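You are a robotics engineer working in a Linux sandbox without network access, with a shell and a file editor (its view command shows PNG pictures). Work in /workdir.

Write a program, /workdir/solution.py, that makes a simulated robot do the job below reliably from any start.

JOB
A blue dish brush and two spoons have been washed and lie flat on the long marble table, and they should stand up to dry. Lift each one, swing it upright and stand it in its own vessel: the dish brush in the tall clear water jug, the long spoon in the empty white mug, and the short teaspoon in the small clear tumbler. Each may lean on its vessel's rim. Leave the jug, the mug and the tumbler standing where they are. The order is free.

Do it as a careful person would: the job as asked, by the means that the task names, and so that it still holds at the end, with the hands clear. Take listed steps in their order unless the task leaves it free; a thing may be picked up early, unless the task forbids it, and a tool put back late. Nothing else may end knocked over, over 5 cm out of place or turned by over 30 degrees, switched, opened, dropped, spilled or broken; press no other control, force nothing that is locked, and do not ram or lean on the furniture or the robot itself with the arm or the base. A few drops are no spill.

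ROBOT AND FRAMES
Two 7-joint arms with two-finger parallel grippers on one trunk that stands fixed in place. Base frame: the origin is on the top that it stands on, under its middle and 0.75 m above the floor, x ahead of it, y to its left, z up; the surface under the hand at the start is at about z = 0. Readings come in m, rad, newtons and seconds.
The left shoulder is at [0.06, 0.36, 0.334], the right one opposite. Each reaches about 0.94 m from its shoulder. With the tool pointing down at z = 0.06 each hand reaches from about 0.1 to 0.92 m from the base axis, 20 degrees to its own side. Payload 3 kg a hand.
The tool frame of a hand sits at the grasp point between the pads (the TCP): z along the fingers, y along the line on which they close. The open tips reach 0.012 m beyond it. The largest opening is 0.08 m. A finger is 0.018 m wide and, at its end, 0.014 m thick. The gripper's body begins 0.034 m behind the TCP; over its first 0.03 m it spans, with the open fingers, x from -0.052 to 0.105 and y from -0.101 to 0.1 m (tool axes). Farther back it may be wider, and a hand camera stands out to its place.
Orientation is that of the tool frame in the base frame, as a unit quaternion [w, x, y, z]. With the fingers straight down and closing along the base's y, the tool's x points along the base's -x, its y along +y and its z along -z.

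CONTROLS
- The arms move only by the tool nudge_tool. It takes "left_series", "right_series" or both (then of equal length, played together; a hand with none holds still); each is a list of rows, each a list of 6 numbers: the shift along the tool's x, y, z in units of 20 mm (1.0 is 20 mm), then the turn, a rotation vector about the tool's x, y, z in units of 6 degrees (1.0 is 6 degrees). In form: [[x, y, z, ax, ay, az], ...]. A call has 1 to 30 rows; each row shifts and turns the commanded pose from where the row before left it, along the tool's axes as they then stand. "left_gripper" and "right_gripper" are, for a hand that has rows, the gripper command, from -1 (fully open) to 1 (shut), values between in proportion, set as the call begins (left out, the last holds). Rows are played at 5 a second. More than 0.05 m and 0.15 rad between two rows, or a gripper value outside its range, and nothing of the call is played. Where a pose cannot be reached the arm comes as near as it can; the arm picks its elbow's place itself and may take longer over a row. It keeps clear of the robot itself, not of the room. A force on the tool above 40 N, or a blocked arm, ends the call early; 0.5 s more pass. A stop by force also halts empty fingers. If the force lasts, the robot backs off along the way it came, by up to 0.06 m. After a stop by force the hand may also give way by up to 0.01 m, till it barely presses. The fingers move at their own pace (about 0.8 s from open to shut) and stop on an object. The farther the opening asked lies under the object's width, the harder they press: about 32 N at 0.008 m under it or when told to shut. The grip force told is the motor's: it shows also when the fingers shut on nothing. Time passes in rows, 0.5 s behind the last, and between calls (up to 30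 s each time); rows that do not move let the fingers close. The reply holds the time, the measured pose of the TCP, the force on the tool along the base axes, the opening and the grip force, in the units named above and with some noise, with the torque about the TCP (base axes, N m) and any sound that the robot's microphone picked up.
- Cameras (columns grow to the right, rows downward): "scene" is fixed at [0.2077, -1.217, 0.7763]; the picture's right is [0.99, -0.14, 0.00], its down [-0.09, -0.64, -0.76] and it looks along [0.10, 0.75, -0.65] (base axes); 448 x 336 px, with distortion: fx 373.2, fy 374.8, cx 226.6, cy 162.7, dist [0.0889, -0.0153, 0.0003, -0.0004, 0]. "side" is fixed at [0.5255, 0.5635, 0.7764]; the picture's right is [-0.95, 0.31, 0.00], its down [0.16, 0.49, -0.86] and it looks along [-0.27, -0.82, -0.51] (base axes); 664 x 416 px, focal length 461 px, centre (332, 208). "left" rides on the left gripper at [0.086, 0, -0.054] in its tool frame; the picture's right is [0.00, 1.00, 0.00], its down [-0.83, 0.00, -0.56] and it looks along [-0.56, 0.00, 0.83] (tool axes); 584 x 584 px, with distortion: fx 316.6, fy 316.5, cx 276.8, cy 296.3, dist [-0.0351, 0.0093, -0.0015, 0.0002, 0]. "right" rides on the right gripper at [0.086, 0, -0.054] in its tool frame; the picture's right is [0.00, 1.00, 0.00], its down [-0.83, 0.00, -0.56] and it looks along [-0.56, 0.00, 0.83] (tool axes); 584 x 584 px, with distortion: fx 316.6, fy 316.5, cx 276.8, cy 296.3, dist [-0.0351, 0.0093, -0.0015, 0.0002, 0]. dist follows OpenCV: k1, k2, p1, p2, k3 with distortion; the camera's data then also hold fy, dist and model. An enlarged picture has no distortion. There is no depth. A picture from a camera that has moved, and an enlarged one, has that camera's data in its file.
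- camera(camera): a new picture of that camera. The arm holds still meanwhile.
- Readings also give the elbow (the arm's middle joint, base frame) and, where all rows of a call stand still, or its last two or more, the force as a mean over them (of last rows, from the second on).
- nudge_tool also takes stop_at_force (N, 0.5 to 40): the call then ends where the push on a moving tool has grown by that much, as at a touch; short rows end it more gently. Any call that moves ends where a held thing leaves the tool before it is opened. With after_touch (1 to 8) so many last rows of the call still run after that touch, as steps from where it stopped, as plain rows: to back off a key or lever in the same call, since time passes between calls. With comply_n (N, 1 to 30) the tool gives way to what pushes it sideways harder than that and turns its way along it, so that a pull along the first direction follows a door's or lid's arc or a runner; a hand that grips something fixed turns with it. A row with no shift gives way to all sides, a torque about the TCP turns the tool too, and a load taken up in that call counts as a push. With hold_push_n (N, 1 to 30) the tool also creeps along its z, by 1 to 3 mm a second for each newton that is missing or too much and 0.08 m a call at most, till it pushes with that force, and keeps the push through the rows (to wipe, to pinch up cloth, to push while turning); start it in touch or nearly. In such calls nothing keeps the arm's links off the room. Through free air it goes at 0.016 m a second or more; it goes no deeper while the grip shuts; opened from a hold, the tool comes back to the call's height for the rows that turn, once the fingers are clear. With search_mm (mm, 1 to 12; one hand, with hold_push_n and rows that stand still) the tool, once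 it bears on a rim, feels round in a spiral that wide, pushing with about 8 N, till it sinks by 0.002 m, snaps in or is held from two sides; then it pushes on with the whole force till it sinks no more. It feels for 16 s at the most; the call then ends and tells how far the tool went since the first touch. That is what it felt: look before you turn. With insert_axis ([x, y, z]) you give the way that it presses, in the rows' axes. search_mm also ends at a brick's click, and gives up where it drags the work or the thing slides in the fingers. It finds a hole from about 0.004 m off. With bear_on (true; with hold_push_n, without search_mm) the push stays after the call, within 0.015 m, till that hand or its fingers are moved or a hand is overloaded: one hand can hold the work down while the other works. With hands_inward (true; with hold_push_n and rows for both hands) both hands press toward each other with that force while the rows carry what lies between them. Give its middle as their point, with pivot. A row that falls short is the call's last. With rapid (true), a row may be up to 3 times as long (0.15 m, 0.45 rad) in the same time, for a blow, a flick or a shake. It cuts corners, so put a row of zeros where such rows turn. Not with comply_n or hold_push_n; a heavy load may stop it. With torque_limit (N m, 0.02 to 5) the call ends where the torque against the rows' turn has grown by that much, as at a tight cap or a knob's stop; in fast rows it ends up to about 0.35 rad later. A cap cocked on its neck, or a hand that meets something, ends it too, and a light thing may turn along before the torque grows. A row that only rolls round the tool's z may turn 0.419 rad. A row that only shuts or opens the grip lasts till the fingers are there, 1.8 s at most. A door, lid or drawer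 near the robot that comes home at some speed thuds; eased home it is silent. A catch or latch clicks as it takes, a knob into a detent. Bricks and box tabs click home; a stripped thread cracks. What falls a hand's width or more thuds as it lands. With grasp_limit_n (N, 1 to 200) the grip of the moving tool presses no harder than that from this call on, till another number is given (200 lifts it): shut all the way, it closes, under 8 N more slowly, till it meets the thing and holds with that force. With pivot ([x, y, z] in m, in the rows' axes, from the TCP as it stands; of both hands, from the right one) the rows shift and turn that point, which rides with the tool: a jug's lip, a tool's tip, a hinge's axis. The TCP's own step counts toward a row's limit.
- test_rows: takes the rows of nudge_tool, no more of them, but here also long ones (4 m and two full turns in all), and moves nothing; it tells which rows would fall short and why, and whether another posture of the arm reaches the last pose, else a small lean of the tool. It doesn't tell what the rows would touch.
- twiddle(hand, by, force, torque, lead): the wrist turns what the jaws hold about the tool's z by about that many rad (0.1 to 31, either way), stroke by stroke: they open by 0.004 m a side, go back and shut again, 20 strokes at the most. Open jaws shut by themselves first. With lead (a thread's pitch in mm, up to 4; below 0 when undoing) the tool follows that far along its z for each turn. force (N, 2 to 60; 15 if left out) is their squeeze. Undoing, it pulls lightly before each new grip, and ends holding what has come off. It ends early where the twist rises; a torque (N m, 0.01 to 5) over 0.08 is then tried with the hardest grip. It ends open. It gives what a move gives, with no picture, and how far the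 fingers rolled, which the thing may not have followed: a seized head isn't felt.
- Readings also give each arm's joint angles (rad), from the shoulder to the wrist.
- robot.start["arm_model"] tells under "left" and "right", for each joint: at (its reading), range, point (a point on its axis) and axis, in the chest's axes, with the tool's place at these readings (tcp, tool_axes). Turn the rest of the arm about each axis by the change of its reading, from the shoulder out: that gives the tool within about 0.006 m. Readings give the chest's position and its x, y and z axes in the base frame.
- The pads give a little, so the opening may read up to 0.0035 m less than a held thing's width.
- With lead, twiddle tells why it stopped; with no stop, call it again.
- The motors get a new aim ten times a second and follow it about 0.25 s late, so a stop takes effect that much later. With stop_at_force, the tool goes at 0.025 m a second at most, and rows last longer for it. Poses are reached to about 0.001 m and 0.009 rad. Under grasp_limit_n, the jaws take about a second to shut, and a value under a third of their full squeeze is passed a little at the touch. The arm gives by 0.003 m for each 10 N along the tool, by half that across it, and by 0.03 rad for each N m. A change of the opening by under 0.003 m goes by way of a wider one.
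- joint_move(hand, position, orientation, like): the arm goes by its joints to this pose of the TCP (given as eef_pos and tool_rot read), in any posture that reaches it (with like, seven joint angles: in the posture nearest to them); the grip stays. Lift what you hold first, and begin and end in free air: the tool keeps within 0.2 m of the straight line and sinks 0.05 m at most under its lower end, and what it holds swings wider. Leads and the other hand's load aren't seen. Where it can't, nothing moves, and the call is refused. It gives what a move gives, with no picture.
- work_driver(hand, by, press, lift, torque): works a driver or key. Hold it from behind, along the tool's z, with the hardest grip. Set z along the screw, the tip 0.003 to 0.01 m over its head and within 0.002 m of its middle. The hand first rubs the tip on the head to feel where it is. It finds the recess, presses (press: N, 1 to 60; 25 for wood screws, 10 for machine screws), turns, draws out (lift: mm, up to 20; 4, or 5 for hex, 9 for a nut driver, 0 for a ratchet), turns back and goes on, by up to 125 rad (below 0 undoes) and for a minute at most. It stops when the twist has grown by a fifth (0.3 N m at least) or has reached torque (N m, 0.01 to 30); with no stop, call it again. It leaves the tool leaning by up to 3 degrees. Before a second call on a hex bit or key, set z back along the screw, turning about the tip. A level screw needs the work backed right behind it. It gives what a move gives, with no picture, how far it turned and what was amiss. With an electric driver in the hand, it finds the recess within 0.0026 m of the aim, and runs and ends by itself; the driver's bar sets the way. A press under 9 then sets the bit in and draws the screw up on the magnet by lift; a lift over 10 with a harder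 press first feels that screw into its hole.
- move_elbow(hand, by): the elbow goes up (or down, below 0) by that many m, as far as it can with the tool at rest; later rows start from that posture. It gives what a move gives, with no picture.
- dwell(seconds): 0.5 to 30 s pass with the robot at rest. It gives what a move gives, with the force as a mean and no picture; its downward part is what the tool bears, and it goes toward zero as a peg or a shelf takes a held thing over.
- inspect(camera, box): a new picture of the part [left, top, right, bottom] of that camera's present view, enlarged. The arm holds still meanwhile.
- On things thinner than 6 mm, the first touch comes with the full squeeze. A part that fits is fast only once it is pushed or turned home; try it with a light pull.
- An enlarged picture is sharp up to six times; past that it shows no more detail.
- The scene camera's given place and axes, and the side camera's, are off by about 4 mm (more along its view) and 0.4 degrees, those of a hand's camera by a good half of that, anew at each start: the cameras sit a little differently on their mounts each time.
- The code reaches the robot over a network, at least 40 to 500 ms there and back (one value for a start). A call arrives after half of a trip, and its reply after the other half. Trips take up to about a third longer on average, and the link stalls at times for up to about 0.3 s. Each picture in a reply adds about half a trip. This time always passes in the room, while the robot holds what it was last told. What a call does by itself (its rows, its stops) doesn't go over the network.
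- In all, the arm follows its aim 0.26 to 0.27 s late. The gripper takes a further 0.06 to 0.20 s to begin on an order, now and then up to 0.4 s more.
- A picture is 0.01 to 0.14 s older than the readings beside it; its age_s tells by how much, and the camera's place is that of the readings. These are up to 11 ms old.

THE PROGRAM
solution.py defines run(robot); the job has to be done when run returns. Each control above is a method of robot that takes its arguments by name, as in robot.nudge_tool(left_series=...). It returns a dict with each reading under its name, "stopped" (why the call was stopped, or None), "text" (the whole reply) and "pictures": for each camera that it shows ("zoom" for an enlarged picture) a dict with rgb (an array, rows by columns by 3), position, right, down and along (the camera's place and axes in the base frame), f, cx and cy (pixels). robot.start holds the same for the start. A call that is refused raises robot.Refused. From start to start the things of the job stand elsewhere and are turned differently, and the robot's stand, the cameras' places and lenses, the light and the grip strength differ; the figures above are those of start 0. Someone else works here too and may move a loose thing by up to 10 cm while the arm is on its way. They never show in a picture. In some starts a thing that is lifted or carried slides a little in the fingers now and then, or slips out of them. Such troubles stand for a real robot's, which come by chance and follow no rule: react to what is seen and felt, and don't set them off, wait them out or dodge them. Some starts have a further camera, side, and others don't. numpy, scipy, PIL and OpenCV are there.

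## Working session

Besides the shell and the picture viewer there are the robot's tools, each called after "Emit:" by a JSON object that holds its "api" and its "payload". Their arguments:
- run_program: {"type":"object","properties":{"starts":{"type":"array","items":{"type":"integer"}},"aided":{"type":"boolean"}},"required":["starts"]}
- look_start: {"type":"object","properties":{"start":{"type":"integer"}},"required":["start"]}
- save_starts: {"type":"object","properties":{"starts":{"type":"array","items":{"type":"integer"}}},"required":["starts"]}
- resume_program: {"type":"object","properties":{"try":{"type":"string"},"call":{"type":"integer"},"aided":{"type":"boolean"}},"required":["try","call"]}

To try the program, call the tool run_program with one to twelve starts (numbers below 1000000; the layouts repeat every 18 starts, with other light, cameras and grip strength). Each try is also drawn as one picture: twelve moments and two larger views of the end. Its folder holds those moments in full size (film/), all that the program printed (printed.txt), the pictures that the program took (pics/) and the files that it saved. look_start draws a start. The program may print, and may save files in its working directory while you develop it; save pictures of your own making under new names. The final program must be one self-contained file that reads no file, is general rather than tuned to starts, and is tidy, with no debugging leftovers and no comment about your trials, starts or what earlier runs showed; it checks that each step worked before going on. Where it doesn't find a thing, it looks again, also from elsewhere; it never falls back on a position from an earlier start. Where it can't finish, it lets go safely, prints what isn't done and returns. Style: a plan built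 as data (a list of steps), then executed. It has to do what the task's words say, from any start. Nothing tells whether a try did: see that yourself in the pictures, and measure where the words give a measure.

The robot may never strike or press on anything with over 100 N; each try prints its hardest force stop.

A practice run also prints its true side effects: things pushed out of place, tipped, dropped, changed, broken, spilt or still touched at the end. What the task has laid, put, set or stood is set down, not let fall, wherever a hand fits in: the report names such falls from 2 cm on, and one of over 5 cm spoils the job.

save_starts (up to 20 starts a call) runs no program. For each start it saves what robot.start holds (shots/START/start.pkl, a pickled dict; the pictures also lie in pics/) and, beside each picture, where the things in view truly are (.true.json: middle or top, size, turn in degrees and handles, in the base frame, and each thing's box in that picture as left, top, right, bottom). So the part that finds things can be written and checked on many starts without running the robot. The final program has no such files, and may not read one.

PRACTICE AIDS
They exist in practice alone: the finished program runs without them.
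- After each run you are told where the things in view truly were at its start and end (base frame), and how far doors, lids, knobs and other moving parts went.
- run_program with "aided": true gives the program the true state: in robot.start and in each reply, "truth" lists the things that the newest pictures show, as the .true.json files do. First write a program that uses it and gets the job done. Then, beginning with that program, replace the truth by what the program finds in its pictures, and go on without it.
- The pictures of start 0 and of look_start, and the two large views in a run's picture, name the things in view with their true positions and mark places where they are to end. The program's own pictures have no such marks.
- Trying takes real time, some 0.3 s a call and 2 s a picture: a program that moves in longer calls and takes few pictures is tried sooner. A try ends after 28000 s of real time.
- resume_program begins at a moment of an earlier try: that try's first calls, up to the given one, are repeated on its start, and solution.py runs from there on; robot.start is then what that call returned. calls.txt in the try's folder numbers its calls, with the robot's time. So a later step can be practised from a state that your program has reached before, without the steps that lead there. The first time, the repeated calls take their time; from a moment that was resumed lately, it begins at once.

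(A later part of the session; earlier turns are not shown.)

```bash
cd /workdir && cat src/sight.py src/eyes.py src/cam.py
```

```text
# ---------------------------------------------------------------- pictures of the table
def pedestal(y):
    """Clouds of points whose outlines cover an arm's fixed foot above its plate."""
    hump = np.array([(-0.132, side * 0.042, z) for side in (-1, 1) for z in (0.0, 0.07)])
    column = ring(0.06, 12)
    return [cloud + [0.06, y, 0] for cloud in (np.vstack([hump, ring(0.075, 16), column + 0.14 * UP]), np.vstack([column, column + 0.26 * UP]))]


PLATES = [np.array([(x, y + side * half, z) for x, half in ((-0.095, 0.02), (-0.079, 0.067), (0.063, 0.095), (0.082, 0.075))
                    for side in (-1, 1) for z in (0, 0.008)]) for y in (-0.36, 0.36)]
FIXTURES = pedestal(-0.36) + pedestal(0.36) + [np.vstack([ring(0.046, 14), ring(0.046, 14) + 0.04 * UP]),
                                               np.vstack([ring(0.022, 8), ring(0.022, 8) + 0.09 * UP]),
                                               np.array([(x, y, z) for x in (-0.128, 0.08) for y in (-0.034, 0.034) for z in (0.07, 0.105)])]
BASES = np.array([(x, y, z, r) for y in (-0.36, 0.36) for x, z, r in ((0.06, 0.05, 0.07), (0.06, 0.14, 0.062), (-0.02, 0.05, 0.07))]
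                 + [(*p, r) for a, b, r in MAST for p in np.linspace(a, b, int(np.linalg.norm(np.subtract(a, b)) / r / 1.2) + 1)])


def edge_layers(colours, blur, sharp=False):
    """Lightness, blueness, and the way that edges run (as cosine and sine of twice their normal's angle, fading where they are faint).
    If only sharp ones are to count, shadows and the marble's veins drop out."""
    detail, faint = (colours - cv2.GaussianBlur(colours, (0, 0), 2), 0.007) if sharp else (colours, 0.02)
    x, y = (cv2.Sobel(detail, -1, k, 1 - k, scale=1 / 8) for k in (1, 0))
    cos, sin, strength = (cv2.GaussianBlur(part.mean(-1), (0, 0), blur) for part in (x * x - y * y, 2 * x * y, x * x + y * y + faint ** 2))
    soft = cv2.GaussianBlur(colours, (0, 0), 0.85 * blur - 0.5)
    return np.dstack([soft.mean(-1), soft[..., 2] - soft[..., 0], cos / strength, sin / strength])


def lookup(layer, pixels):
    """The values of a picture's layer at these places; zero outside."""
    flat = np.pad(pixels.reshape(-1, 2).astype(np.float32), ((0, -(pixels.size // 2) % 1024), (0, 0))).reshape(-1, 1024, 2)
    values = cv2.remap(layer, flat, None, cv2.INTER_LINEAR)
    return values.reshape(-1, *layer.shape[2:])[:pixels.size // 2].reshape(pixels.shape[:-1] + layer.shape[2:])


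class Sight(View):
    """A picture, in shades that do not depend on the light, with the parts that the robot hides."""

    def __init__(self, picture, camera, state, enlarged=False):
        super().__init__(picture)
        self.enlarged = enlarged
        self.hand = compose((self.axes, self.eye), inverse((CAMERA_AXES, CAMERA_PLACE)))
        self.frame = np.zeros(self.rgb.shape[:2], np.uint8)
        self.frame[4:-4, 4:-4] = 1
        if camera in OTHER:
            self.frame[max(int(self.centre[1] + 0.734 * self.focal[1]), 0):] = 0
        self.shown, self.layers = self.frame * (1 - self.robot_outline(camera, state)), {}

    def colours(self, blur=0.0):
        return np.log(cv2.GaussianBlur(self.rgb.astype(np.float32), (0, 0), np.hypot(blur, 0.7)) + 6)

    def tint(self):
        """Red against green and green against blue, nought on the marble."""
        colours = self.colours(1.0)
        light, tint = colours.mean(-1), colours[..., :2] - colours[..., 1:]
        usable = tint[(light > np.median(light)) & (self.rgb.max(-1) < 250)]
        return tint - np.median(usable[usable.sum(1) < np.percentile(usable.sum(1), 45)], 0)

    def robot_outline(self, camera, state):
        mask = np.zeros(self.rgb.shape[:2], np.uint8)
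        clouds = FIXTURES + PLATES * (not self.enlarged)
        balls = [np.c_[np.linspace(*MAST[0][:2], 60), np.full(60, 0.021)]]
        for arm in OTHER:
            q, width = state[arm + '_joint angles'], state[arm + '_grip_width']
            parts = BALLS[BALLS[:, 0] < 6] if arm == camera else np.vstack([BALLS, finger_balls(width)])
            balls.append(np.c_[ball_places(arm, q, parts)[0], parts[:, 4] + 0.006])
            if arm == camera:
                rot, pos = self.hand
                for levels in (((0.013, 0, 0.016), (-0.013, 0, 0.018)), ((-0.012, 0.006, 0.018), (-0.036, 0.012, 0.032))):
                    clouds += [pos + np.array([(x, side * (width / 2 + y), z) for z, *ys in levels for y in ys for x in (-0.011, 0.011)]) @ rot.T
                               for side in (-1, 1)]
        balls, (rows, columns) = np.vstack(balls), mask.shape
        rays = unit(self.rays(grid_of((1.5, 1.5), (columns, rows), 4)[..., :2]))
        far = np.linalg.norm(balls[:, :3] - self.eye, axis=1)
        off = np.arccos(np.clip(rays @ unit(balls[:, :3] - self.eye).T, -1, 1)) - np.arcsin(np.minimum(balls[:, 3] / far, 1))
        mask[cv2.resize(off.min(1).reshape(len(range(2, rows + 1, 4)), -1), (columns, rows)) < 0] = 1
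        for cloud in clouds:
            ahead = cloud[(cloud - self.eye) @ self.axes[:, 2] > 0.01]
            if len(ahead) > 2:
                cv2.fillConvexPoly(mask, cv2.convexHull(self.project(ahead).round().astype(np.int32)), 1)
        return mask

    def hide(self, outline):
        corners = [self.project(outline).round().astype(np.int32)]
        cv2.polylines(cv2.fillPoly(self.shown, corners, 0), corners, True, 0, 12)

    def sample(self, layer, points):
        return lookup(layer, self.project(points))

    def across(self, starts, ends):
        """Where pieces of edge appear, and their normals: outward, if the inside is on their left."""
        first, second = self.project(starts), self.project(ends)
        return (first + second) / 2, unit(second - first)[..., ::-1] * [-1, 1]

    def cues(self, starts, ends):
        """For pieces of edge: where they appear, and how the picture there agrees with each cue. From close by, sharpness tells more than shade."""
        middle, normal = self.across(starts, ends)
        scale = self.focal[0] / np.median(np.linalg.norm(starts[::8] - self.eye, axis=-1))
        blur = round(scale / 900) if self.enlarged else 1 + np.digitize(scale, [1580, 2530])
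        if blur not in self.layers:
            self.layers[blur] = (4096 * edge_layers(self.colours(), blur, self.enlarged)).astype(np.int16)
        inner, on, outer = (lookup(self.layers[blur], middle + side * 2 * blur * normal) / 4096 for side in (-1, 0, 1))
        aligned = on[..., 2] * (2 * normal[..., 0] ** 2 - 1) + on[..., 3] * 2 * normal.prod(-1)
        step, line = outer[..., 0] - inner[..., 0], np.minimum(inner[..., 0], outer[..., 0]) - on[..., 0]
        faint, dark, line, blue = np.tanh([step / 0.1, step / 0.4, line / 0.15, (inner[..., 1] - outer[..., 1]) / 0.25])
        dark = aligned if self.enlarged else dark + 0.35 * (blur - 1) * (aligned - dark)
        return middle, np.stack([aligned, faint, dark, line, blue], -1)

    def nearest_edges(self, middle, normal):
        """The sharpest change of colour close to each of these places, to a fraction of a pixel."""
        steps = np.arange(-4, 4.1, 0.25)
        profiles = lookup(np.exp(self.colours()), middle[:, None] + steps[:, None] * normal[:, None])
        change = np.linalg.norm(profiles[:, 4:] - profiles[:, :-4], axis=-1) * np.exp(-(steps[2:-2] / 4) ** 2)
        peak = np.maximum(change - 0.7 * change.max(1, keepdims=True), 0) + 1e-6
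        return middle + (peak @ steps[2:-2] / peak.sum(1))[:, None] * normal


def well_seen(ray, reach):
    """How well something on the table shows at the end of this ray: best from near and from above."""
    far = np.linalg.norm(ray, axis=-1)
    return np.clip(2.7 * (1 - far / reach), 0, 1) * np.clip(4 * (-ray[..., 2] / far - 0.6), 0, 1)


def grid_of(low, high, step, height=0.0):
    x, y = np.meshgrid(np.arange(low[0], high[0], step), np.arange(low[1], high[1], step))
    return np.stack([x, y, np.full_like(x, height)], -1)


def find_table(sights):
    """Lays the table's outline where the pictures show most marble inside it and least round it."""
    step = 0.01
    cells = grid_of((-0.9, -1.5), (0.9, 1.5), step)
    votes, weights = 0, 0.3
    for sight in sights:
        marble = np.clip((0.28 - np.linalg.norm(sight.tint(), axis=-1)) / 0.08, -1, 1)
        weight = sight.sample(sight.shown, cells) * (sight.eye[2] / np.linalg.norm(cells - sight.eye, axis=-1)) ** 2
        votes, weights = votes + weight * sight.sample(marble, cells), weights + weight
    evidence = (votes / weights).astype(np.float32)
    size = np.round(2 * Table.HALF / step).astype(int)
    inside, around = (cv2.boxFilter(evidence, -1, tuple(size + rim), normalize=False, borderType=cv2.BORDER_CONSTANT) for rim in (1, 17))
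    score = 2 * inside - around
    score[(np.abs(cells[..., :2]) > Table.HALF - [0.05, 0.4]).any(-1)] = -np.inf
    return Table(cells.reshape(-1, 3)[score.argmax()])


def find_boxes(sights, table):
    """Solids for the boxes: where every picture shows the orange of their lids at a lid's height."""
    step, top = 0.005, 0.09
    cells = grid_of(table.centre[:2] - Table.HALF, table.centre[:2] + Table.HALF, step, top)
    votes, weights = 0, 0.2
    for sight in sights:
        orange = (sight.tint() > [0.12, 0.3]).all(-1).astype(np.float32)
        weight = sight.sample(sight.shown, cells) * ((sight.eye[2] - top) / np.linalg.norm(cells - sight.eye, axis=-1)) ** 3
        votes, weights = votes + weight * sight.sample(orange, cells), weights + weight
    lids = cv2.morphologyEx((votes > 0.62 * weights).astype(np.uint8), cv2.MORPH_OPEN, np.ones((4, 4)))
    solids = []
    for outline in cv2.findContours(lids, cv2.RETR_EXTERNAL, cv2.CHAIN_APPROX_SIMPLE)[0]:
        centre, size, angle = cv2.minAreaRect(outline)
        if min(size) * step > 0.11:
            solids.append(block(cells[0, 0, :2] + step * np.array(centre), top + 0.004, 0, step * (np.array(size) + 1) / 2, np.radians(angle)))
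    return solids




# ---------------------------------------------------------------- finding the things
# quality: how well the edges that are in view agree, one in a clear picture; view: how much was in view, one for a whole and near sight.
Match = namedtuple('Match', 'quality view spot')
CELL = 0.003


def flat_edges(name, sights, cells):
    """The pictures laid on one level: the way that edges run there, the way in which it gets lighter or less blue, and what is in view."""
    total, weights = np.zeros((*cells.shape[:2], 5), np.float32), np.full((*cells.shape[:2], 1), 0.02, np.float32)
    for sight in sights:
        far = np.linalg.norm(cells - sight.eye, axis=-1)
        weight = sight.sample(sight.shown, cells) * (0.3 * (sight.eye[2] - cells[..., 2]) / np.maximum(far, 0.3) / far) ** 2
        if weight.any():
            blur = 0.35 * CELL * sight.focal[0] / np.average(far, weights=weight)
            layers = edge_layers(sight.sample(sight.colours(blur), cells), 1)
            shade = -layers[..., 1] if name == 'dish brush' else layers[..., 0]
            slope = np.dstack([cv2.Sobel(shade, -1, k, 1 - k, scale=1 / 8) for k in (1, 0)])
            slope /= np.sqrt(dot(slope, slope) + (0.1 if name in UTENSILS else 0.03) ** 2)[..., None]
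            total += weight[..., None] * np.dstack([layers[..., 2:], slope, np.ones_like(shade)])
            weights += weight[..., None]
    return total / weights


def likely_spots(name, sights, low, high, free, count):
    """The spots within these bounds where the pictures, laid flat, are most like a thing's outline from above."""
    starts, ends, kinds = (part.reshape(-1, part.shape[-1]) for part in edges_of(name, 10 * UP[None]))
    reach, levels = int(np.linalg.norm(starts[:, :2], axis=1).max() / CELL) + 2, np.round(starts[:, 2] / 0.08)
    cells = grid_of(low - reach * CELL, high + reach * CELL, CELL)
    yaws = np.radians(np.arange(0, 360, {'mug': 360, 'tumbler': 360, 'water jug': 20}.get(name, 6)))
    sums = np.zeros((len(yaws), 2, *np.subtract(cells.shape[:2], 2 * reach)), np.float32)
    for which in levels == np.unique(levels)[:, None]:
        layers = flat_edges(name, sights, cells + starts[which, 2].mean() * UP) * free(cells)[..., None]
        for k, rot in enumerate(turned(UP, yaws)):
            (x, y, _), (column, row, _) = unit((ends - starts) @ rot.T).T, np.round((starts + ends) / 2 @ rot.T / CELL + reach).astype(int).T
            mixes = np.c_[y * y - x * x, -2 * x * y, y, -x] * np.repeat(np.c_[kinds[:, 0], kinds[:, [1, 2, 4]].sum(1)], 2, 1)
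            outline = np.zeros((2 * reach + 1, 2 * reach + 1, 5), np.float32)
            np.add.at(outline, (row[which], column[which]), np.c_[mixes, np.ones(len(x))][which])
            sums[k] += [cv2.matchTemplate(layers[..., part], outline[..., part], cv2.TM_CCORR) for part in (slice(4), 4)]
    scores, cells = sums[:, 0] / (sums[:, 1] + 0.2 * len(starts)), cells[reach:-reach, reach:-reach]
    best, yaws, spots = scores.max(0), yaws[scores.argmax(0)], []
    while len(spots) < count and best.max() > 0.05:
        at = np.unravel_index(best.argmax(), best.shape)
        spots.append(Spot(cells[at], yaws[at]))
        best[(np.linalg.norm(cells - cells[at], axis=-1) < 0.02) & (np.cos(yaws - yaws[at]) > 0.9)] = 0
    return spots


def shown_part(name, spot, sights):
    """The middle of what these pictures show of a utensil, in its own frame, and the share of it that they show."""
    if name in VESSELS or not sights:
        return np.zeros(3), 1
    shown = np.max([sight.sample(sight.shown, points_of(name, spot)) for sight in sights], 0) + 0.01
    return np.average(sections(name, 12)[0], 0, shown) * [1, 0, 0], max(shown.mean(), 0.25)


def match(name, sights, spot, rng, rounds):
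    """Fits a thing to each picture near this spot, as each camera is a little off, and takes the mean."""
    def rate(sight, values):
        return agreement(sight, name, *compose((turned(UP, values[:, 3]), values[:, :3]), shifted(resting(name, spot.lie), -middle)))

    def merit(values):
        score, share = rate(sight, values)
        return score - 0.25 * share - 0.004 * (((values - start) / spread) ** 2).sum(1)

    middle, part = shown_part(name, spot, sights)
    start = np.r_[spot.centre + lying(spot)[0] @ middle, spot.yaw]
    spread, fits = np.array([0.003, 0.003, 0.0015, {'water jug': 0.15}.get(name, 0.035 / part)]), [(0, 0.1, start)]
    for sight in sights:
        if rate(sight, start[None])[1][0] > 0.05:
            values = climb(merit, start, spread, rng, rounds, (12 + 12 * rounds) * (3 if sight.enlarged else 1))[0]
            near = 0.35 / max(np.linalg.norm(sight.eye - spot.centre), 0.25)
            fits.append((*(near * rating[0] for rating in rate(sight, values[None])), values))
    scores, views, values = zip(*fits)
    x, y, _, yaw = np.average(values, 0, np.maximum(scores, 1e-3) ** 2)
    return Match(sum(scores) / sum(views) / CLEAR[name], sum(views), Spot([x, y, 0] - turned(UP, yaw) @ middle, yaw, spot.lie))


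def same_spot(name, first, second, tolerance, sights=()):
    """Whether two spots of a thing agree, as far as these pictures show it."""
    middle, part = shown_part(name, second, sights)
    moved = np.linalg.norm(first.centre - second.centre + (lying(first)[0] - lying(second)[0]) @ middle)
    return moved < tolerance and (name in VESSELS or np.cos(first.yaw - second.yaw) > np.cos(0.175 / part))


def find(name, sights, low, high, free, rng, last=None):
    """The best match of a thing within these bounds, on the part of the table that is free for it; in doubt, where it last was."""
    def promise(found):
        stays = last is not None and same_spot(name, found.spot, last, 0.008) and found.spot.lie == last.lie
        return (found.quality - 0.55 - 0.08 * bool(found.spot.lie) + 0.18 * stays) * found.view

    spots = likely_spots(name, sights, low, high, free, 20 if (high - low).max() > 0.15 else 5)
    spots = [spot for spot in spots if free(points_of(name, spot)).mean() > 0.7]
    rough = [found.spot for found in sorted((match(name, sights, spot, rng, 1) for spot in spots), key=promise)[-4:]]
    fine = [match(name, sights, spot, rng, 5) for spot in rough + [last] * bool(last)]
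    if fine and name in UTENSILS:
        spot = max(fine, key=promise).spot
        fine += [match(name, sights, spot._replace(lie=lie), rng, 5) for lie in UTENSILS[name].lies]
    return max(fine, key=promise, default=Match(0, 0, last))


def surface_points(first, second):
    """The places of the upright edges that two pictures from side by side both show, and the area that each stands for."""
    focal, base = 300, second.eye - first.eye
    down = unit(np.cross(first.axes[:, 2], base))
    rays = grid_of((-1.2, -0.9), (0.9, 0.8), 1 / focal, 1) @ np.c_[unit(base), down, np.cross(unit(base), down)].T
    views = [sight.sample(sight.colours() - sight.colours().mean(), sight.eye + rays) for sight in (first, second)]
    shift = cv2.StereoSGBM_create(0, 96, 7, 300, 2000, 1, 31, 20, 60, 1).compute(*np.clip(90 * np.array(views) + 150, 0, 255).astype(np.uint8)) / 16
    across, along = (np.abs(cv2.Sobel(views[0], -1, k, 1 - k, scale=1 / 8)).max(-1) for k in (1, 0))
    good = (shift > 4) & (across > np.maximum(0.02, 0.6 * along)) & (first.sample(first.shown, first.eye + rays) > 0)
    pixel = np.linalg.norm(base) / shift[good]
    return first.eye + rays[good] * focal * pixel[:, None], pixel ** 2


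def standing(name, pair, spot, bounds):
    """The area of what these pictures show over the rim of a utensil's vessel, which stands at this spot within these walls."""
    vessel, (points, areas) = VESSELS[HOMES[name]], surface_points(*pair)
    rim = edges_at(pair[0], HOMES[name], *(part[None] for part in lying(spot)))[0][0, :32]
    off_rim = np.min([rod_distance(pair[0].project(points), *pair[0].project(ends)) for ends in zip(rim, np.roll(rim, 1, 0))], 0) > 9
    out, high = np.linalg.norm((points - spot.centre)[:, :2], axis=1) - vessel.inner, points[:, 2] - vessel.top
    over = (high > 0.006) & (out < 0.012 + 0.8 * high) & (points[:, 2] < vessel.floor + length_of(name) + 0.005)
    return areas[over & off_rim & (np.minimum(points - bounds[0], bounds[1] - points)[:, :2].min(1) > 0.025)].sum()


def seat_seen(name, sights, width, old, rng):
    """How a utensil sits in the hand that took these pictures, with this opening, and how well they agree with that."""
    def seat_at(values):
        back, pitch, roll, skew, x, y = values.T
        return Seat(back, pitch, roll, skew, old.pivot + np.stack([x * np.cos(pitch), y, -x * np.sin(pitch)], -1))

    def poses_at(values, sight):
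        rot, pos = seated(name, seat_at(values))
        return sight.hand[0] @ rot, sight.hand[1] + pos @ sight.hand[0].T

    def rate(values):
        return np.mean([agreement(sight, name, *poses_at(values, sight), sight.frame) for sight in sights], 0)

    def merit(values):
        score, share = rate(values)
        return score - 0.45 * CLEAR[name] * share - 0.004 * (((values - start) / spread) ** 2).sum(1) - (np.abs(values[:, 1] - old.pitch) > 1.4)

    def outline(values, sight):
        return sight.across(*(part[0] for part in edges_at(sight, name, *poses_at(values[None], sight))[:2]))

    def misses(values):
        middle, normal = outline(values, sights[0])
        return np.r_[np.ravel(dot(middle - edges, normal) * lookup(sights[0].frame, edges)), (values - start) / spread]

    spread, fits = np.array([0.006, 0.4, 0.04 if name == 'dish brush' else 0.2, 0.025, 0.002, 0.002]), []
    points, wide, thick = section(name, old.back + np.array([-0.008, 0.008]))
    for turn in range(4):
        roll = (round(old.roll / (np.pi / 2)) + turn) % 4 * np.pi / 2
        start = np.array([old.back, old.pitch - 0.1, roll, np.sin(roll) * np.diff(points[:, 2])[0] / 0.016, 0, 0])
        misfit = abs(np.log((2 * np.hypot(wide * np.cos(roll), thick * np.sin(roll)).mean() + 0.001) / (width + 0.002)))
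        if misfit < 0.6:
            values, best = climb(merit, start, spread, rng, 12, 480)
            fits.append((best - 0.1 * misfit - 0.02 * bool(turn), values, start))
    if not fits:
        return old, 0
    _, values, start = max(fits, key=lambda fit: fit[0])
    for _ in range(3):
        edges = np.array([sight.nearest_edges(*outline(values, sight)) for sight in sights])
        values = least_squares(misses, values, x_scale=spread, loss='soft_l1', f_scale=0.7).x
    score, share = rate(values[None])
    return seat_at(values * [1, 1, 1, 1, 0, 0]), score[0] / (share[0] + 0.05) / CLEAR[name]


# ---------------------------------------------------------------- cameras
class View:
    """One picture with the place and lens of its camera."""

    def __init__(self, picture):
        self.rgb = np.asarray(picture['rgb'])
        self.eye = np.array(picture['position'], float)
        self.axes = Rotation.from_matrix(np.array([picture[k] for k in ('right', 'down', 'along')], float).T).as_matrix()
        self.focal = np.array([picture['f'], picture.get('fy', picture['f'])], float)
        self.centre = np.array([picture['cx'], picture['cy']], float)
        self.dist = np.array(picture.get('dist', np.zeros(5)), float)

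    def project(self, points):
        local = (np.asarray(points) - self.eye) @ self.axes
        depth = np.maximum(local[..., 2], 1e-3)
        x, y = local[..., 0] / depth, local[..., 1] / depth
        k1, k2, p1, p2, k3 = self.dist
        r2 = np.minimum(x * x + y * y, 2.5)
        radial = 1 + r2 * (k1 + r2 * (k2 + r2 * k3))
        bent = np.stack([x * radial + 2 * p1 * x * y + p2 * (r2 + 2 * x * x),
                         y * radial + 2 * p2 * x * y + p1 * (r2 + 2 * y * y)], -1)
        return np.where(local[..., 2:] > 1e-3, np.clip(bent * self.focal + self.centre, -3e4, 3e4), -1e4)

    def rays(self, pixels):
        matrix = np.array([[self.focal[0], 0, self.centre[0]], [0, self.focal[1], self.centre[1]], [0, 0, 1]])
        flat = cv2.undistortPoints(np.reshape(pixels, (-1, 1, 2)).astype(float), matrix, self.dist).reshape(-1, 2)
        return np.c_[flat, np.ones(len(flat))] @ self.axes.T
```

```bash
cd /workdir && cat src/rig.py src/things.py src/shapes.py src/exp15.py
```

```text
# ---------------------------------------------------------------- driving the arms
CAMERA_PLACE = np.array([0.086, 0, -0.054])
CAMERA_AXES = np.array([[0, 1, 0], [-0.8275, 0, -0.5613], [-0.5613, 0, 0.8275]]).T
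ROLLS = np.linspace(LOW[6] + 0.12, HIGH[6] - 0.12, 32)
TRAVEL, CLOSE = 0.03, 0.006
UP = np.array([0., 0, 1])


class Setback(Exception):
    """A step did not work as planned; it may be tried anew."""


class NoRoom(Setback):
    """A step has to wait till other things are out of the way."""


def heading(yaw):
    return np.stack([np.cos(yaw), np.sin(yaw), np.zeros_like(yaw)], -1)


def ring(radius, count):
    return radius * heading(np.arange(count) * 2 * np.pi / count)


def turned(axis, angle):
    return Rotation.from_rotvec(np.asarray(axis) * np.asarray(angle)[..., None]).as_matrix()


def camera_pose(eye, target, down):
    """The tool pose that puts the hand camera at eye, looking at target, with the picture's down toward down."""
    along = unit(np.subtract(target, eye))
    down = unit(down - dot(down, along)[..., None] * along)
    rot = np.stack([np.cross(down, along), down, along], -1) @ CAMERA_AXES.T
    return rot, eye - rot @ CAMERA_PLACE


def blend(first, second, count):
    """So many poses on the straight way from the first pose to the second, which is the last of them."""
    share = np.arange(1, count + 1)[:, None] / count
    swing = Rotation.from_matrix(first[0].T @ second[0]).as_rotvec()
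    return list(zip(first[0] @ Rotation.from_rotvec(share * swing).as_matrix(), first[1] + share * (second[1] - first[1])))


def slack(q):
    return np.minimum(q - LOW, HIGH - q).min(-1)


class Rig:
    """The robot with its latest readings."""

    def __init__(self, robot):
        self.robot, self.start, self.state = robot, robot.start, robot.start
        self.aim = {arm: self.pose(arm) for arm in OTHER}
        self.rng = np.random.default_rng(0)

    def q(self, arm):
        return np.array(self.state[arm + '_joint angles'])

    def pose(self, arm):
        rot = Rotation.from_quat(np.roll(self.state[arm + '_tool_rot'], -1)).as_matrix()
        return rot, np.array(self.state[arm + '_eef_pos'])

    def width(self, arm):
        return self.state[arm + '_grip_width']

    def picture(self, camera):
        return self.robot.camera(camera=camera)['pictures'][camera]

    def rows(self, arm, poses):
        rows, (rot, pos) = [], self.aim[arm]
        for next_rot, next_pos in poses:
            swing = Rotation.from_matrix(rot.T @ next_rot).as_rotvec()
            rows.append(np.r_[rot.T @ (next_pos - pos) / 0.02, swing / np.radians(6)].tolist())
            rot, pos = next_rot, next_pos
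        return rows

    def steps(self, arm, corners, step):
        poses, last = [], self.aim[arm]
        for corner in corners:
            swing = Rotation.from_matrix(last[0].T @ corner[0]).magnitude()
            poses += blend(last, corner, int(max(np.linalg.norm(corner[1] - last[1]) / step, swing / 0.08)) + 1)
            last = corner
        return poses

    def reaches(self, arm, corners):
        """Whether the tool can go through these poses and back again."""
        poses = self.steps(arm, [*corners, *corners[-2::-1], self.aim[arm]], 0.04)
        reply = self.robot.test_rows(**{arm + '_series': self.rows(arm, poses[:30])})
        return 'fall short' not in reply['text']

    def slide(self, arm, corners, step=0.02, **options):
        """Moves the tool in straight lines through these poses; tells why it stopped early, if it did."""
        poses = self.steps(arm, corners, step)
        for first in range(0, len(poses), 30):
            part = poses[first:first + 30]
            self.state = self.robot.nudge_tool(**{arm + '_series': self.rows(arm, part)}, **options)
            self.aim[arm] = self.pose(arm) if self.state['stopped'] else part[-1]
            if self.state['stopped'] or np.linalg.norm(self.pose(arm)[1] - part[-1][1]) > 0.01:
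                return self.state['stopped'] or 'it fell short'
        return None

    def grip(self, arm, width):
        orders = {arm + '_series': [[0] * 6] * 3, arm + '_gripper': float(np.clip(1 - width / 0.04, -1, 1))}
        self.state = self.robot.nudge_tool(**orders)
        if self.state['stopped']:
            self.aim[arm] = self.pose(arm)

    def hop(self, arm, q):
        """Moves the arm by its joints; tells why it stopped early, if it did."""
        rot, pos = tool_pose(arm, q)
        orientation = np.roll(Rotation.from_matrix(rot).as_quat(), 1)
        try:
            self.state = self.robot.joint_move(hand=arm, position=pos.tolist(), orientation=orientation.tolist(), like=q.tolist())
        except self.robot.Refused:
            return self.slide(arm, [(rot, pos)], 0.03) if self.reaches(arm, [(rot, pos)]) else 'it found no way'
        self.aim[arm] = self.pose(arm) if self.state['stopped'] else (rot, pos)
        return self.state['stopped']

    def travel(self, space, goal, check):
        """Takes the arm to these joint angles in short hops, with a check after each, planning anew where it strays."""
        arm = space.arm
        for _ in range(6):
            paths = (space.route(self.q(arm), goal, *demand, self.rng) for demand in ((TRAVEL, 0), (TRAVEL, 0.06), (TRAVEL / 2, 0.15)))
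            path = next(filter(None, paths), None)
            if path is None:
                raise Setback(f'there is no clear way for the {arm} arm')
            hops = [q for a, b in zip(path, path[1:]) for q in np.linspace(a, b, int(np.abs(a - b).max() / 0.45) + 2)[1:]]
            for q in hops:
                check(self.hop(arm, q))
                if np.abs(np.subtract(*ball_places(arm, [q, self.q(arm)], BALLS[BALLS[:, 0] >= 2]))).max() > 0.03:
                    break
            if q is hops[-1] and space.gap(self.q(arm)[None], 0)[0] > min(space.gap(goal[None], 0)[0] - 0.005, 0):
                return
        raise Setback(f'the {arm} arm does not keep to its way')


# ---------------------------------------------------------------- the things of the job
# A utensil's frame: x toward its bowl or head, z up as it lies, the origin on the table under its middle.
# spine: place along x, half width, height of the middle, half thickness, height where it is widest.
# grips: distances from the handle's end, best first; lies: the turns about its length at which it can come to rest.
Utensil = namedtuple('Utensil', 'spine grips opening lies')
SPOON_SPINE = np.array([
    (-94.5, 3.5, 2, 1, 2), (-90, 5.6, 2, 1, 2), (-70, 5.5, 2, 1, 2), (-50, 5.2, 4.3, 1, 4.3), (-30, 4.6, 7.9, 1, 7.9), (0, 3.3, 13.3, 1, 13.3),
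    (25, 2.8, 16.8, 1, 16.8), (32, 4, 16, 1.5, 16), (37, 10.5, 12.3, 4, 15), (46, 17.2, 8.8, 6, 14), (62, 20.4, 7, 7, 13), (78, 16.7, 8.5, 5.7, 14),
    (89, 10.8, 12, 3, 14), (94.5, 5.4, 14.5, 1, 14.5)]) / 1000
BRUSH_SPINE = np.array([
    (-126, 3, 7, 3, 7), (-123, 8.3, 7, 5, 7), (-115, 12, 7, 7, 7), (-80, 12.5, 9, 8, 9), (-45, 12.2, 14, 8, 14), (-22, 10.8, 19, 8, 19),
    (0, 9, 24, 7, 24), (25, 7.8, 29, 6, 29), (50, 8, 33, 6, 33), (76, 10.3, 33, 6, 33), (83, 15, 20, 19, 29), (99, 21.5, 20, 19, 29),
    (114, 17, 20, 19, 29), (122, 7, 16, 13, 29)]) / 1000
UTENSILS = {'dish brush': Utensil(BRUSH_SPINE, (0.029, 0.021), 0.046, (0, 1.75, -1.75, 2.45, -2.45, np.pi)),
            'spoon': Utensil(SPOON_SPINE, (0.06, 0.046, 0.032), 0.036, (0, np.pi)),
            'teaspoon': Utensil(SPOON_SPINE * 0.74, (0.037, 0.028, 0.018), 0.032, (0, np.pi))}
# Heights of the rim and the floor, radii of the opening and the body, the handle's reach from the axis.
Vessel = namedtuple('Vessel', 'top floor inner outer handle')
VESSELS = {'water jug': Vessel(0.21, 0.008, 0.047, 0.061, 0.115), 'tumbler': Vessel(0.092, 0.014, 0.036, 0.04, 0.0),
           'mug': Vessel(0.095, 0.01, 0.036, 0.04, 0.078)}
HOMES = {'teaspoon': 'tumbler', 'spoon': 'mug', 'dish brush': 'water jug'}
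Spot = namedtuple('Spot', 'centre yaw lie', defaults=[0])


def length_of(name):
    return np.ptp(UTENSILS[name].spine[:, 0])


def section(name, back):
    """A utensil's middle line, half width and half thickness at this distance from its handle's end."""
    spine = UTENSILS[name].spine
    along = spine[0, 0] + np.asarray(back)
    wide, high, thick = (np.interp(along, spine[:, 0], spine[:, k]) for k in (1, 2, 3))
    return np.stack([along, 0 * along, high], -1), wide, thick


def sections(name, count):
    return section(name, np.linspace(0, length_of(name), count))


def skin_of(name):
    points, wide, thick = sections(name, 60)
    return np.concatenate([points + np.c_[0 * wide, a * wide, b * thick] for a, b, _ in ring(1, 8)])


@cache
def resting(name, lie):
    """The pose of a thing that has come to rest in this lie, along the x axis."""
    if not lie:
        return np.eye(3), np.zeros(3)
    skin = skin_of(name) @ turned([1, 0, 0], lie).T
    slope, offset = np.polyfit(skin[:, 0], skin[:, 1], 1)
    rots = turned([0, 1, 0], np.linspace(-0.2, 0.2, 81)) @ turned(UP, -slope)
    heights = rots[:, 2] @ skin.T
    best = np.argmin(rots[:, 2] @ (skin.mean(0) + [0.16 * length_of(name), 0, 0]) - heights.min(1))
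    return rots[best] @ turned([1, 0, 0], lie), np.array([0, -offset, -heights[best].min()])


def solids_of(name, spot):
    if name in VESSELS:
        vessel = VESSELS[name]
        wall = block(spot.centre, vessel.top, vessel.outer, hole=vessel.inner)
        if name != 'water jug':
            return [wall, block(spot.centre, 0.9 * vessel.top, max(vessel.handle, vessel.outer))]
        reach = (vessel.handle - 0.02) / 2
        return [wall, block(spot.centre, 0.85 * vessel.top, vessel.outer),
                block(spot.centre + reach * heading(spot.yaw), 0.9 * vessel.top, 0.022, (reach, 0), spot.yaw)]
    spine = UTENSILS[name].spine
    return [block(spot.centre, (spine[:, 2] + spine[:, 3]).max(), spine[:, 1].max(), (0.8 * spine[-1, 0], 0), spot.yaw)]


def points_of(name, spot):
    """Points round a vessel's rim or along a lying utensil."""
    points = ring(VESSELS[name].inner, 12) + VESSELS[name].top * UP if name in VESSELS else sections(name, 12)[0]
    return spot.centre + points @ turned(UP, spot.yaw).T


def stood_solid(name, centre):
    """What a utensil can take up in its vessel, whichever way it leans."""
    vessel = VESSELS[HOMES[name]]
    slant = np.hypot(vessel.top - vessel.floor, 1.5 * vessel.inner)
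    return block(centre, vessel.floor + length_of(name), vessel.inner * (1.5 * length_of(name) / slant - 0.5))




# ---------------------------------------------------------------- how the things look
# Kinds of edge, as mixtures of the cues: runs this way, faintly darker inside, much darker inside, dark line, bluer inside.
STEEL, BLUE, GLASS, SHADED, GLAZE = np.array([(0.55, 0, 0.45, 0, 0), (0.45, 0, 0.1, 0, 0.45), (0.45, 0, 0, 0.55, 0), (0.55, 0.45, 0, 0, 0), (0.8, -0.2, 0, 0, 0)])
# Rings that show on a vessel: radius, height, kind, and how far a spout stands out opposite the handle.
RINGS = {'water jug': ((0.049, 0.209, GLASS, 0.013), (0.0475, 0.0, SHADED, 0)), 'tumbler': ((0.039, 0.091, GLASS, 0), (0.0262, 0.003, GLASS, 0)),
         'mug': ((0.0345, 0.093, SHADED, 0), (0.04, 0.093, GLAZE, 0))}
# How well a thing agrees with its edges in a clear picture.
CLEAR = {'water jug': 0.7, 'tumbler': 0.72, 'mug': 0.75, 'dish brush': 0.8, 'spoon': 0.66, 'teaspoon': 0.66}


def edges_of(name, eyes):
    """The starts, ends and kinds of the pieces of a thing's edges, as seen from each of these points of its own frame."""
    if name in VESSELS:
        angle = np.linspace(0, 2 * np.pi, 33)
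        spout = np.exp(-((angle[:, None] - np.pi) / 0.34) ** 2)
        rings = np.array([(radius + out * spout) * heading(angle) + height * UP for radius, height, _, out in RINGS[name]])
        return rings[:, :-1].reshape(1, -1, 3), rings[:, 1:].reshape(1, -1, 3), np.repeat([ring[2] for ring in RINGS[name]], 32, 0)
    spine = UTENSILS[name].spine
    x, wide, middle, thick, waist = np.insert(spine, range(1, len(spine)), (spine[1:] + spine[:-1]) / 2, 0).T
    line = np.c_[x, 0 * x, waist]
    right = unit(np.cross(np.gradient(line, axis=0), eyes[:, None] - line))
    sides = []
    for out in (right, -right):
        radii = np.stack(np.broadcast_arrays(0, wide, np.abs(middle + np.sign(out[..., 2]) * thick - waist)), -1)
        sides.append(line + radii * unit(radii * out))
    corners = np.concatenate([sides[0], sides[1][:, ::-1]], 1)
    return corners, np.roll(corners, -1, 1), np.tile(BLUE if name == 'dish brush' else STEEL, (corners.shape[1], 1))


def edges_at(sight, name, rot, pos):
    """The edges of a thing in each of these poses, in the base frame."""
    starts, ends, kinds = edges_of(name, ((sight.eye - pos)[:, None] @ rot)[:, 0])
    return *(points @ np.swapaxes(rot, 1, 2) + pos[:, None] for points in (starts, ends)), kinds


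def agreement(sight, name, rot, pos, mask=None):
    """For each of these poses of a thing: how much the picture speaks for it, and the share of its edges that are in view."""
    starts, ends, kinds = edges_at(sight, name, rot, pos)
    middle, cues = sight.cues(starts, ends)
    scores, shown = dot(cues, kinds), lookup(sight.shown if mask is None else mask, middle)
    if name in UTENSILS:
        opposite = np.roll(np.arange(len(kinds))[::-1], -1)
        scores, shown = scores - 0.8 * np.maximum(scores - scores[:, opposite], 0), shown * shown[:, opposite]
    return (scores * shown).mean(1), shown.mean(1)


def climb(merit, start, spread, rng, rounds, count):
    """The values round these with the highest merit, and that merit."""
    cloud = start + spread * np.vstack([0 * start, rng.normal(size=(3 * count, len(start)))])
    for shrink in 0.3 * 0.75 ** np.arange(rounds):
        merits = merit(cloud)
        order = np.argsort(-merits)[:count // 6]
        elite = cloud[order]
        parents = np.tile(elite, (5, 1))
        steps = rng.uniform(-0.5, 0.5, (len(parents), 1)) * (rng.permutation(parents) - parents) + shrink * spread * rng.normal(size=parents.shape)
        cloud = np.vstack([elite, parents + steps])
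    return elite[0], merits[order[0]]

LAY={1: ([0.29, -0.18], {'dish brush': ([0.141, -0.559, 0.0], -2.025), 'water jug': ([0.612, -0.7491, 0.0], -2.862), 'spoon': ([0.085, -0.131, 0.0], 2.845), 'mug': ([0.5982, -0.4918, 0.0], -0.716), 'teaspoon': ([0.054, -0.277, 0.0], -3.072), 'tumbler': ([0.431, -0.384, 0.0], 0.209)}), 2: ([-0.19, 0.03], {'dish brush': ([-0.19, 0.306, 0.0], 1.641), 'water jug': ([-0.271, 0.5416, 0.0], 3.124), 'spoon': ([-0.021, 0.158, 0.0], 0.838), 'mug': ([-0.3588, 0.3886, 0.0], 0.14), 'teaspoon': ([-0.066, 0.366, 0.0], 2.251), 'tumbler': ([-0.467, 0.185, 0.0], -3.019)}), 9: ([-0.24, 0.13], {'dish brush': ([-0.132, 0.705, 0.0], 0.367), 'water jug': ([-0.5591, 0.7095, 0.0], -0.262), 'spoon': ([-0.005, 0.185, 0.0], 0.576), 'mug': ([-0.5848, 0.531, 0.0], 1.641), 'teaspoon': ([-0.044, 0.425, 0.0], 1.344), 'tumbler': ([-0.28, 0.503, 0.0], 3.107)})}

def zoom(job, sight, pts, pad):
    p = sight.project(np.vstack([pts + d for d in ring(pad, 8)])); c = (p.min(0) + p.max(0)) / 2; h = min(max(np.ptp(p, axis=0).max() / 2, 50), 280); c = np.clip(c, h, 583 - h)
    box = np.r_[c - h, c + h].round().astype(int).tolist()
    r = job.rig.robot.inspect(camera=job.arm, box=box); pic = r['pictures']['zoom']
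    note('zoom', box, {k: (v if k != 'rgb' else np.shape(v)) for k, v in pic.items()}, list(r['pictures']))
    keep(job.arm, pic, job.rig.state)
def run(robot):
    job = Job(spy(robot)); sc = job.scene
    k = min(LAY, key=lambda k: sum(np.linalg.norm(np.subtract(LAY[k][1][n][0], t['centre'])[:2]) for n, t in LOG['truth'].items()))
    sc.table = t = Table(LAY[k][0]); sc.spots = {n: Spot(np.array(c), y) for n, (c, y) in LAY[k][1].items()}
    sc.clutter = [block(t.place([0.12,-0.02]),0.095,0,(0.116,0.066),np.radians(-93)),block(t.place([0.295,0.05]),0.095,0,(0.116,0.066),np.radians(-88)), block(t.place([0.16,0.5]),0.27,0,(0.22,0.22))]
    sc.choose_parks(); job.use(sc.arms[0]); job.rig.rng = np.random.default_rng(int(abs(robot.start['left_force'][0]) * 100))
    name = 'teaspoon'; pts = points_of(name, sc.spots[name]); part = pts[:4] if k == 1 else pts[8:]
    for reach in (0.52, 0.38, 0.52, 0.38, 0.45):
        s = job.look_at(pts, reach); zoom(job, s, pts, 0.03); zoom(job, s, part, 0.03)
    s = job.look_at(points_of('spoon', sc.spots['spoon']), 0.52); zoom(job, s, points_of('spoon', sc.spots['spoon']), 0.03)
    way, arm = sc.dragging(name)
    note('drag', arm, way.cost, way.poses[3][1], way.poses[3][0][:, 2], (way.poses[3][1] + lowest_tips(way.poses[3][0][None])[0] - sc.spots[name].centre) @ lying(sc.spots[name])[0])
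    job.approach(arm, way, WIDE_OPEN)
    s = job.look(); zoom(job, s, pts, 0.03); zoom(job, s, part, 0.03)
    job.move([way.poses[1]], 0.01)
    s = job.look(); zoom(job, s, part, 0.03)
    job.move([way.poses[0]], 0.01)
```

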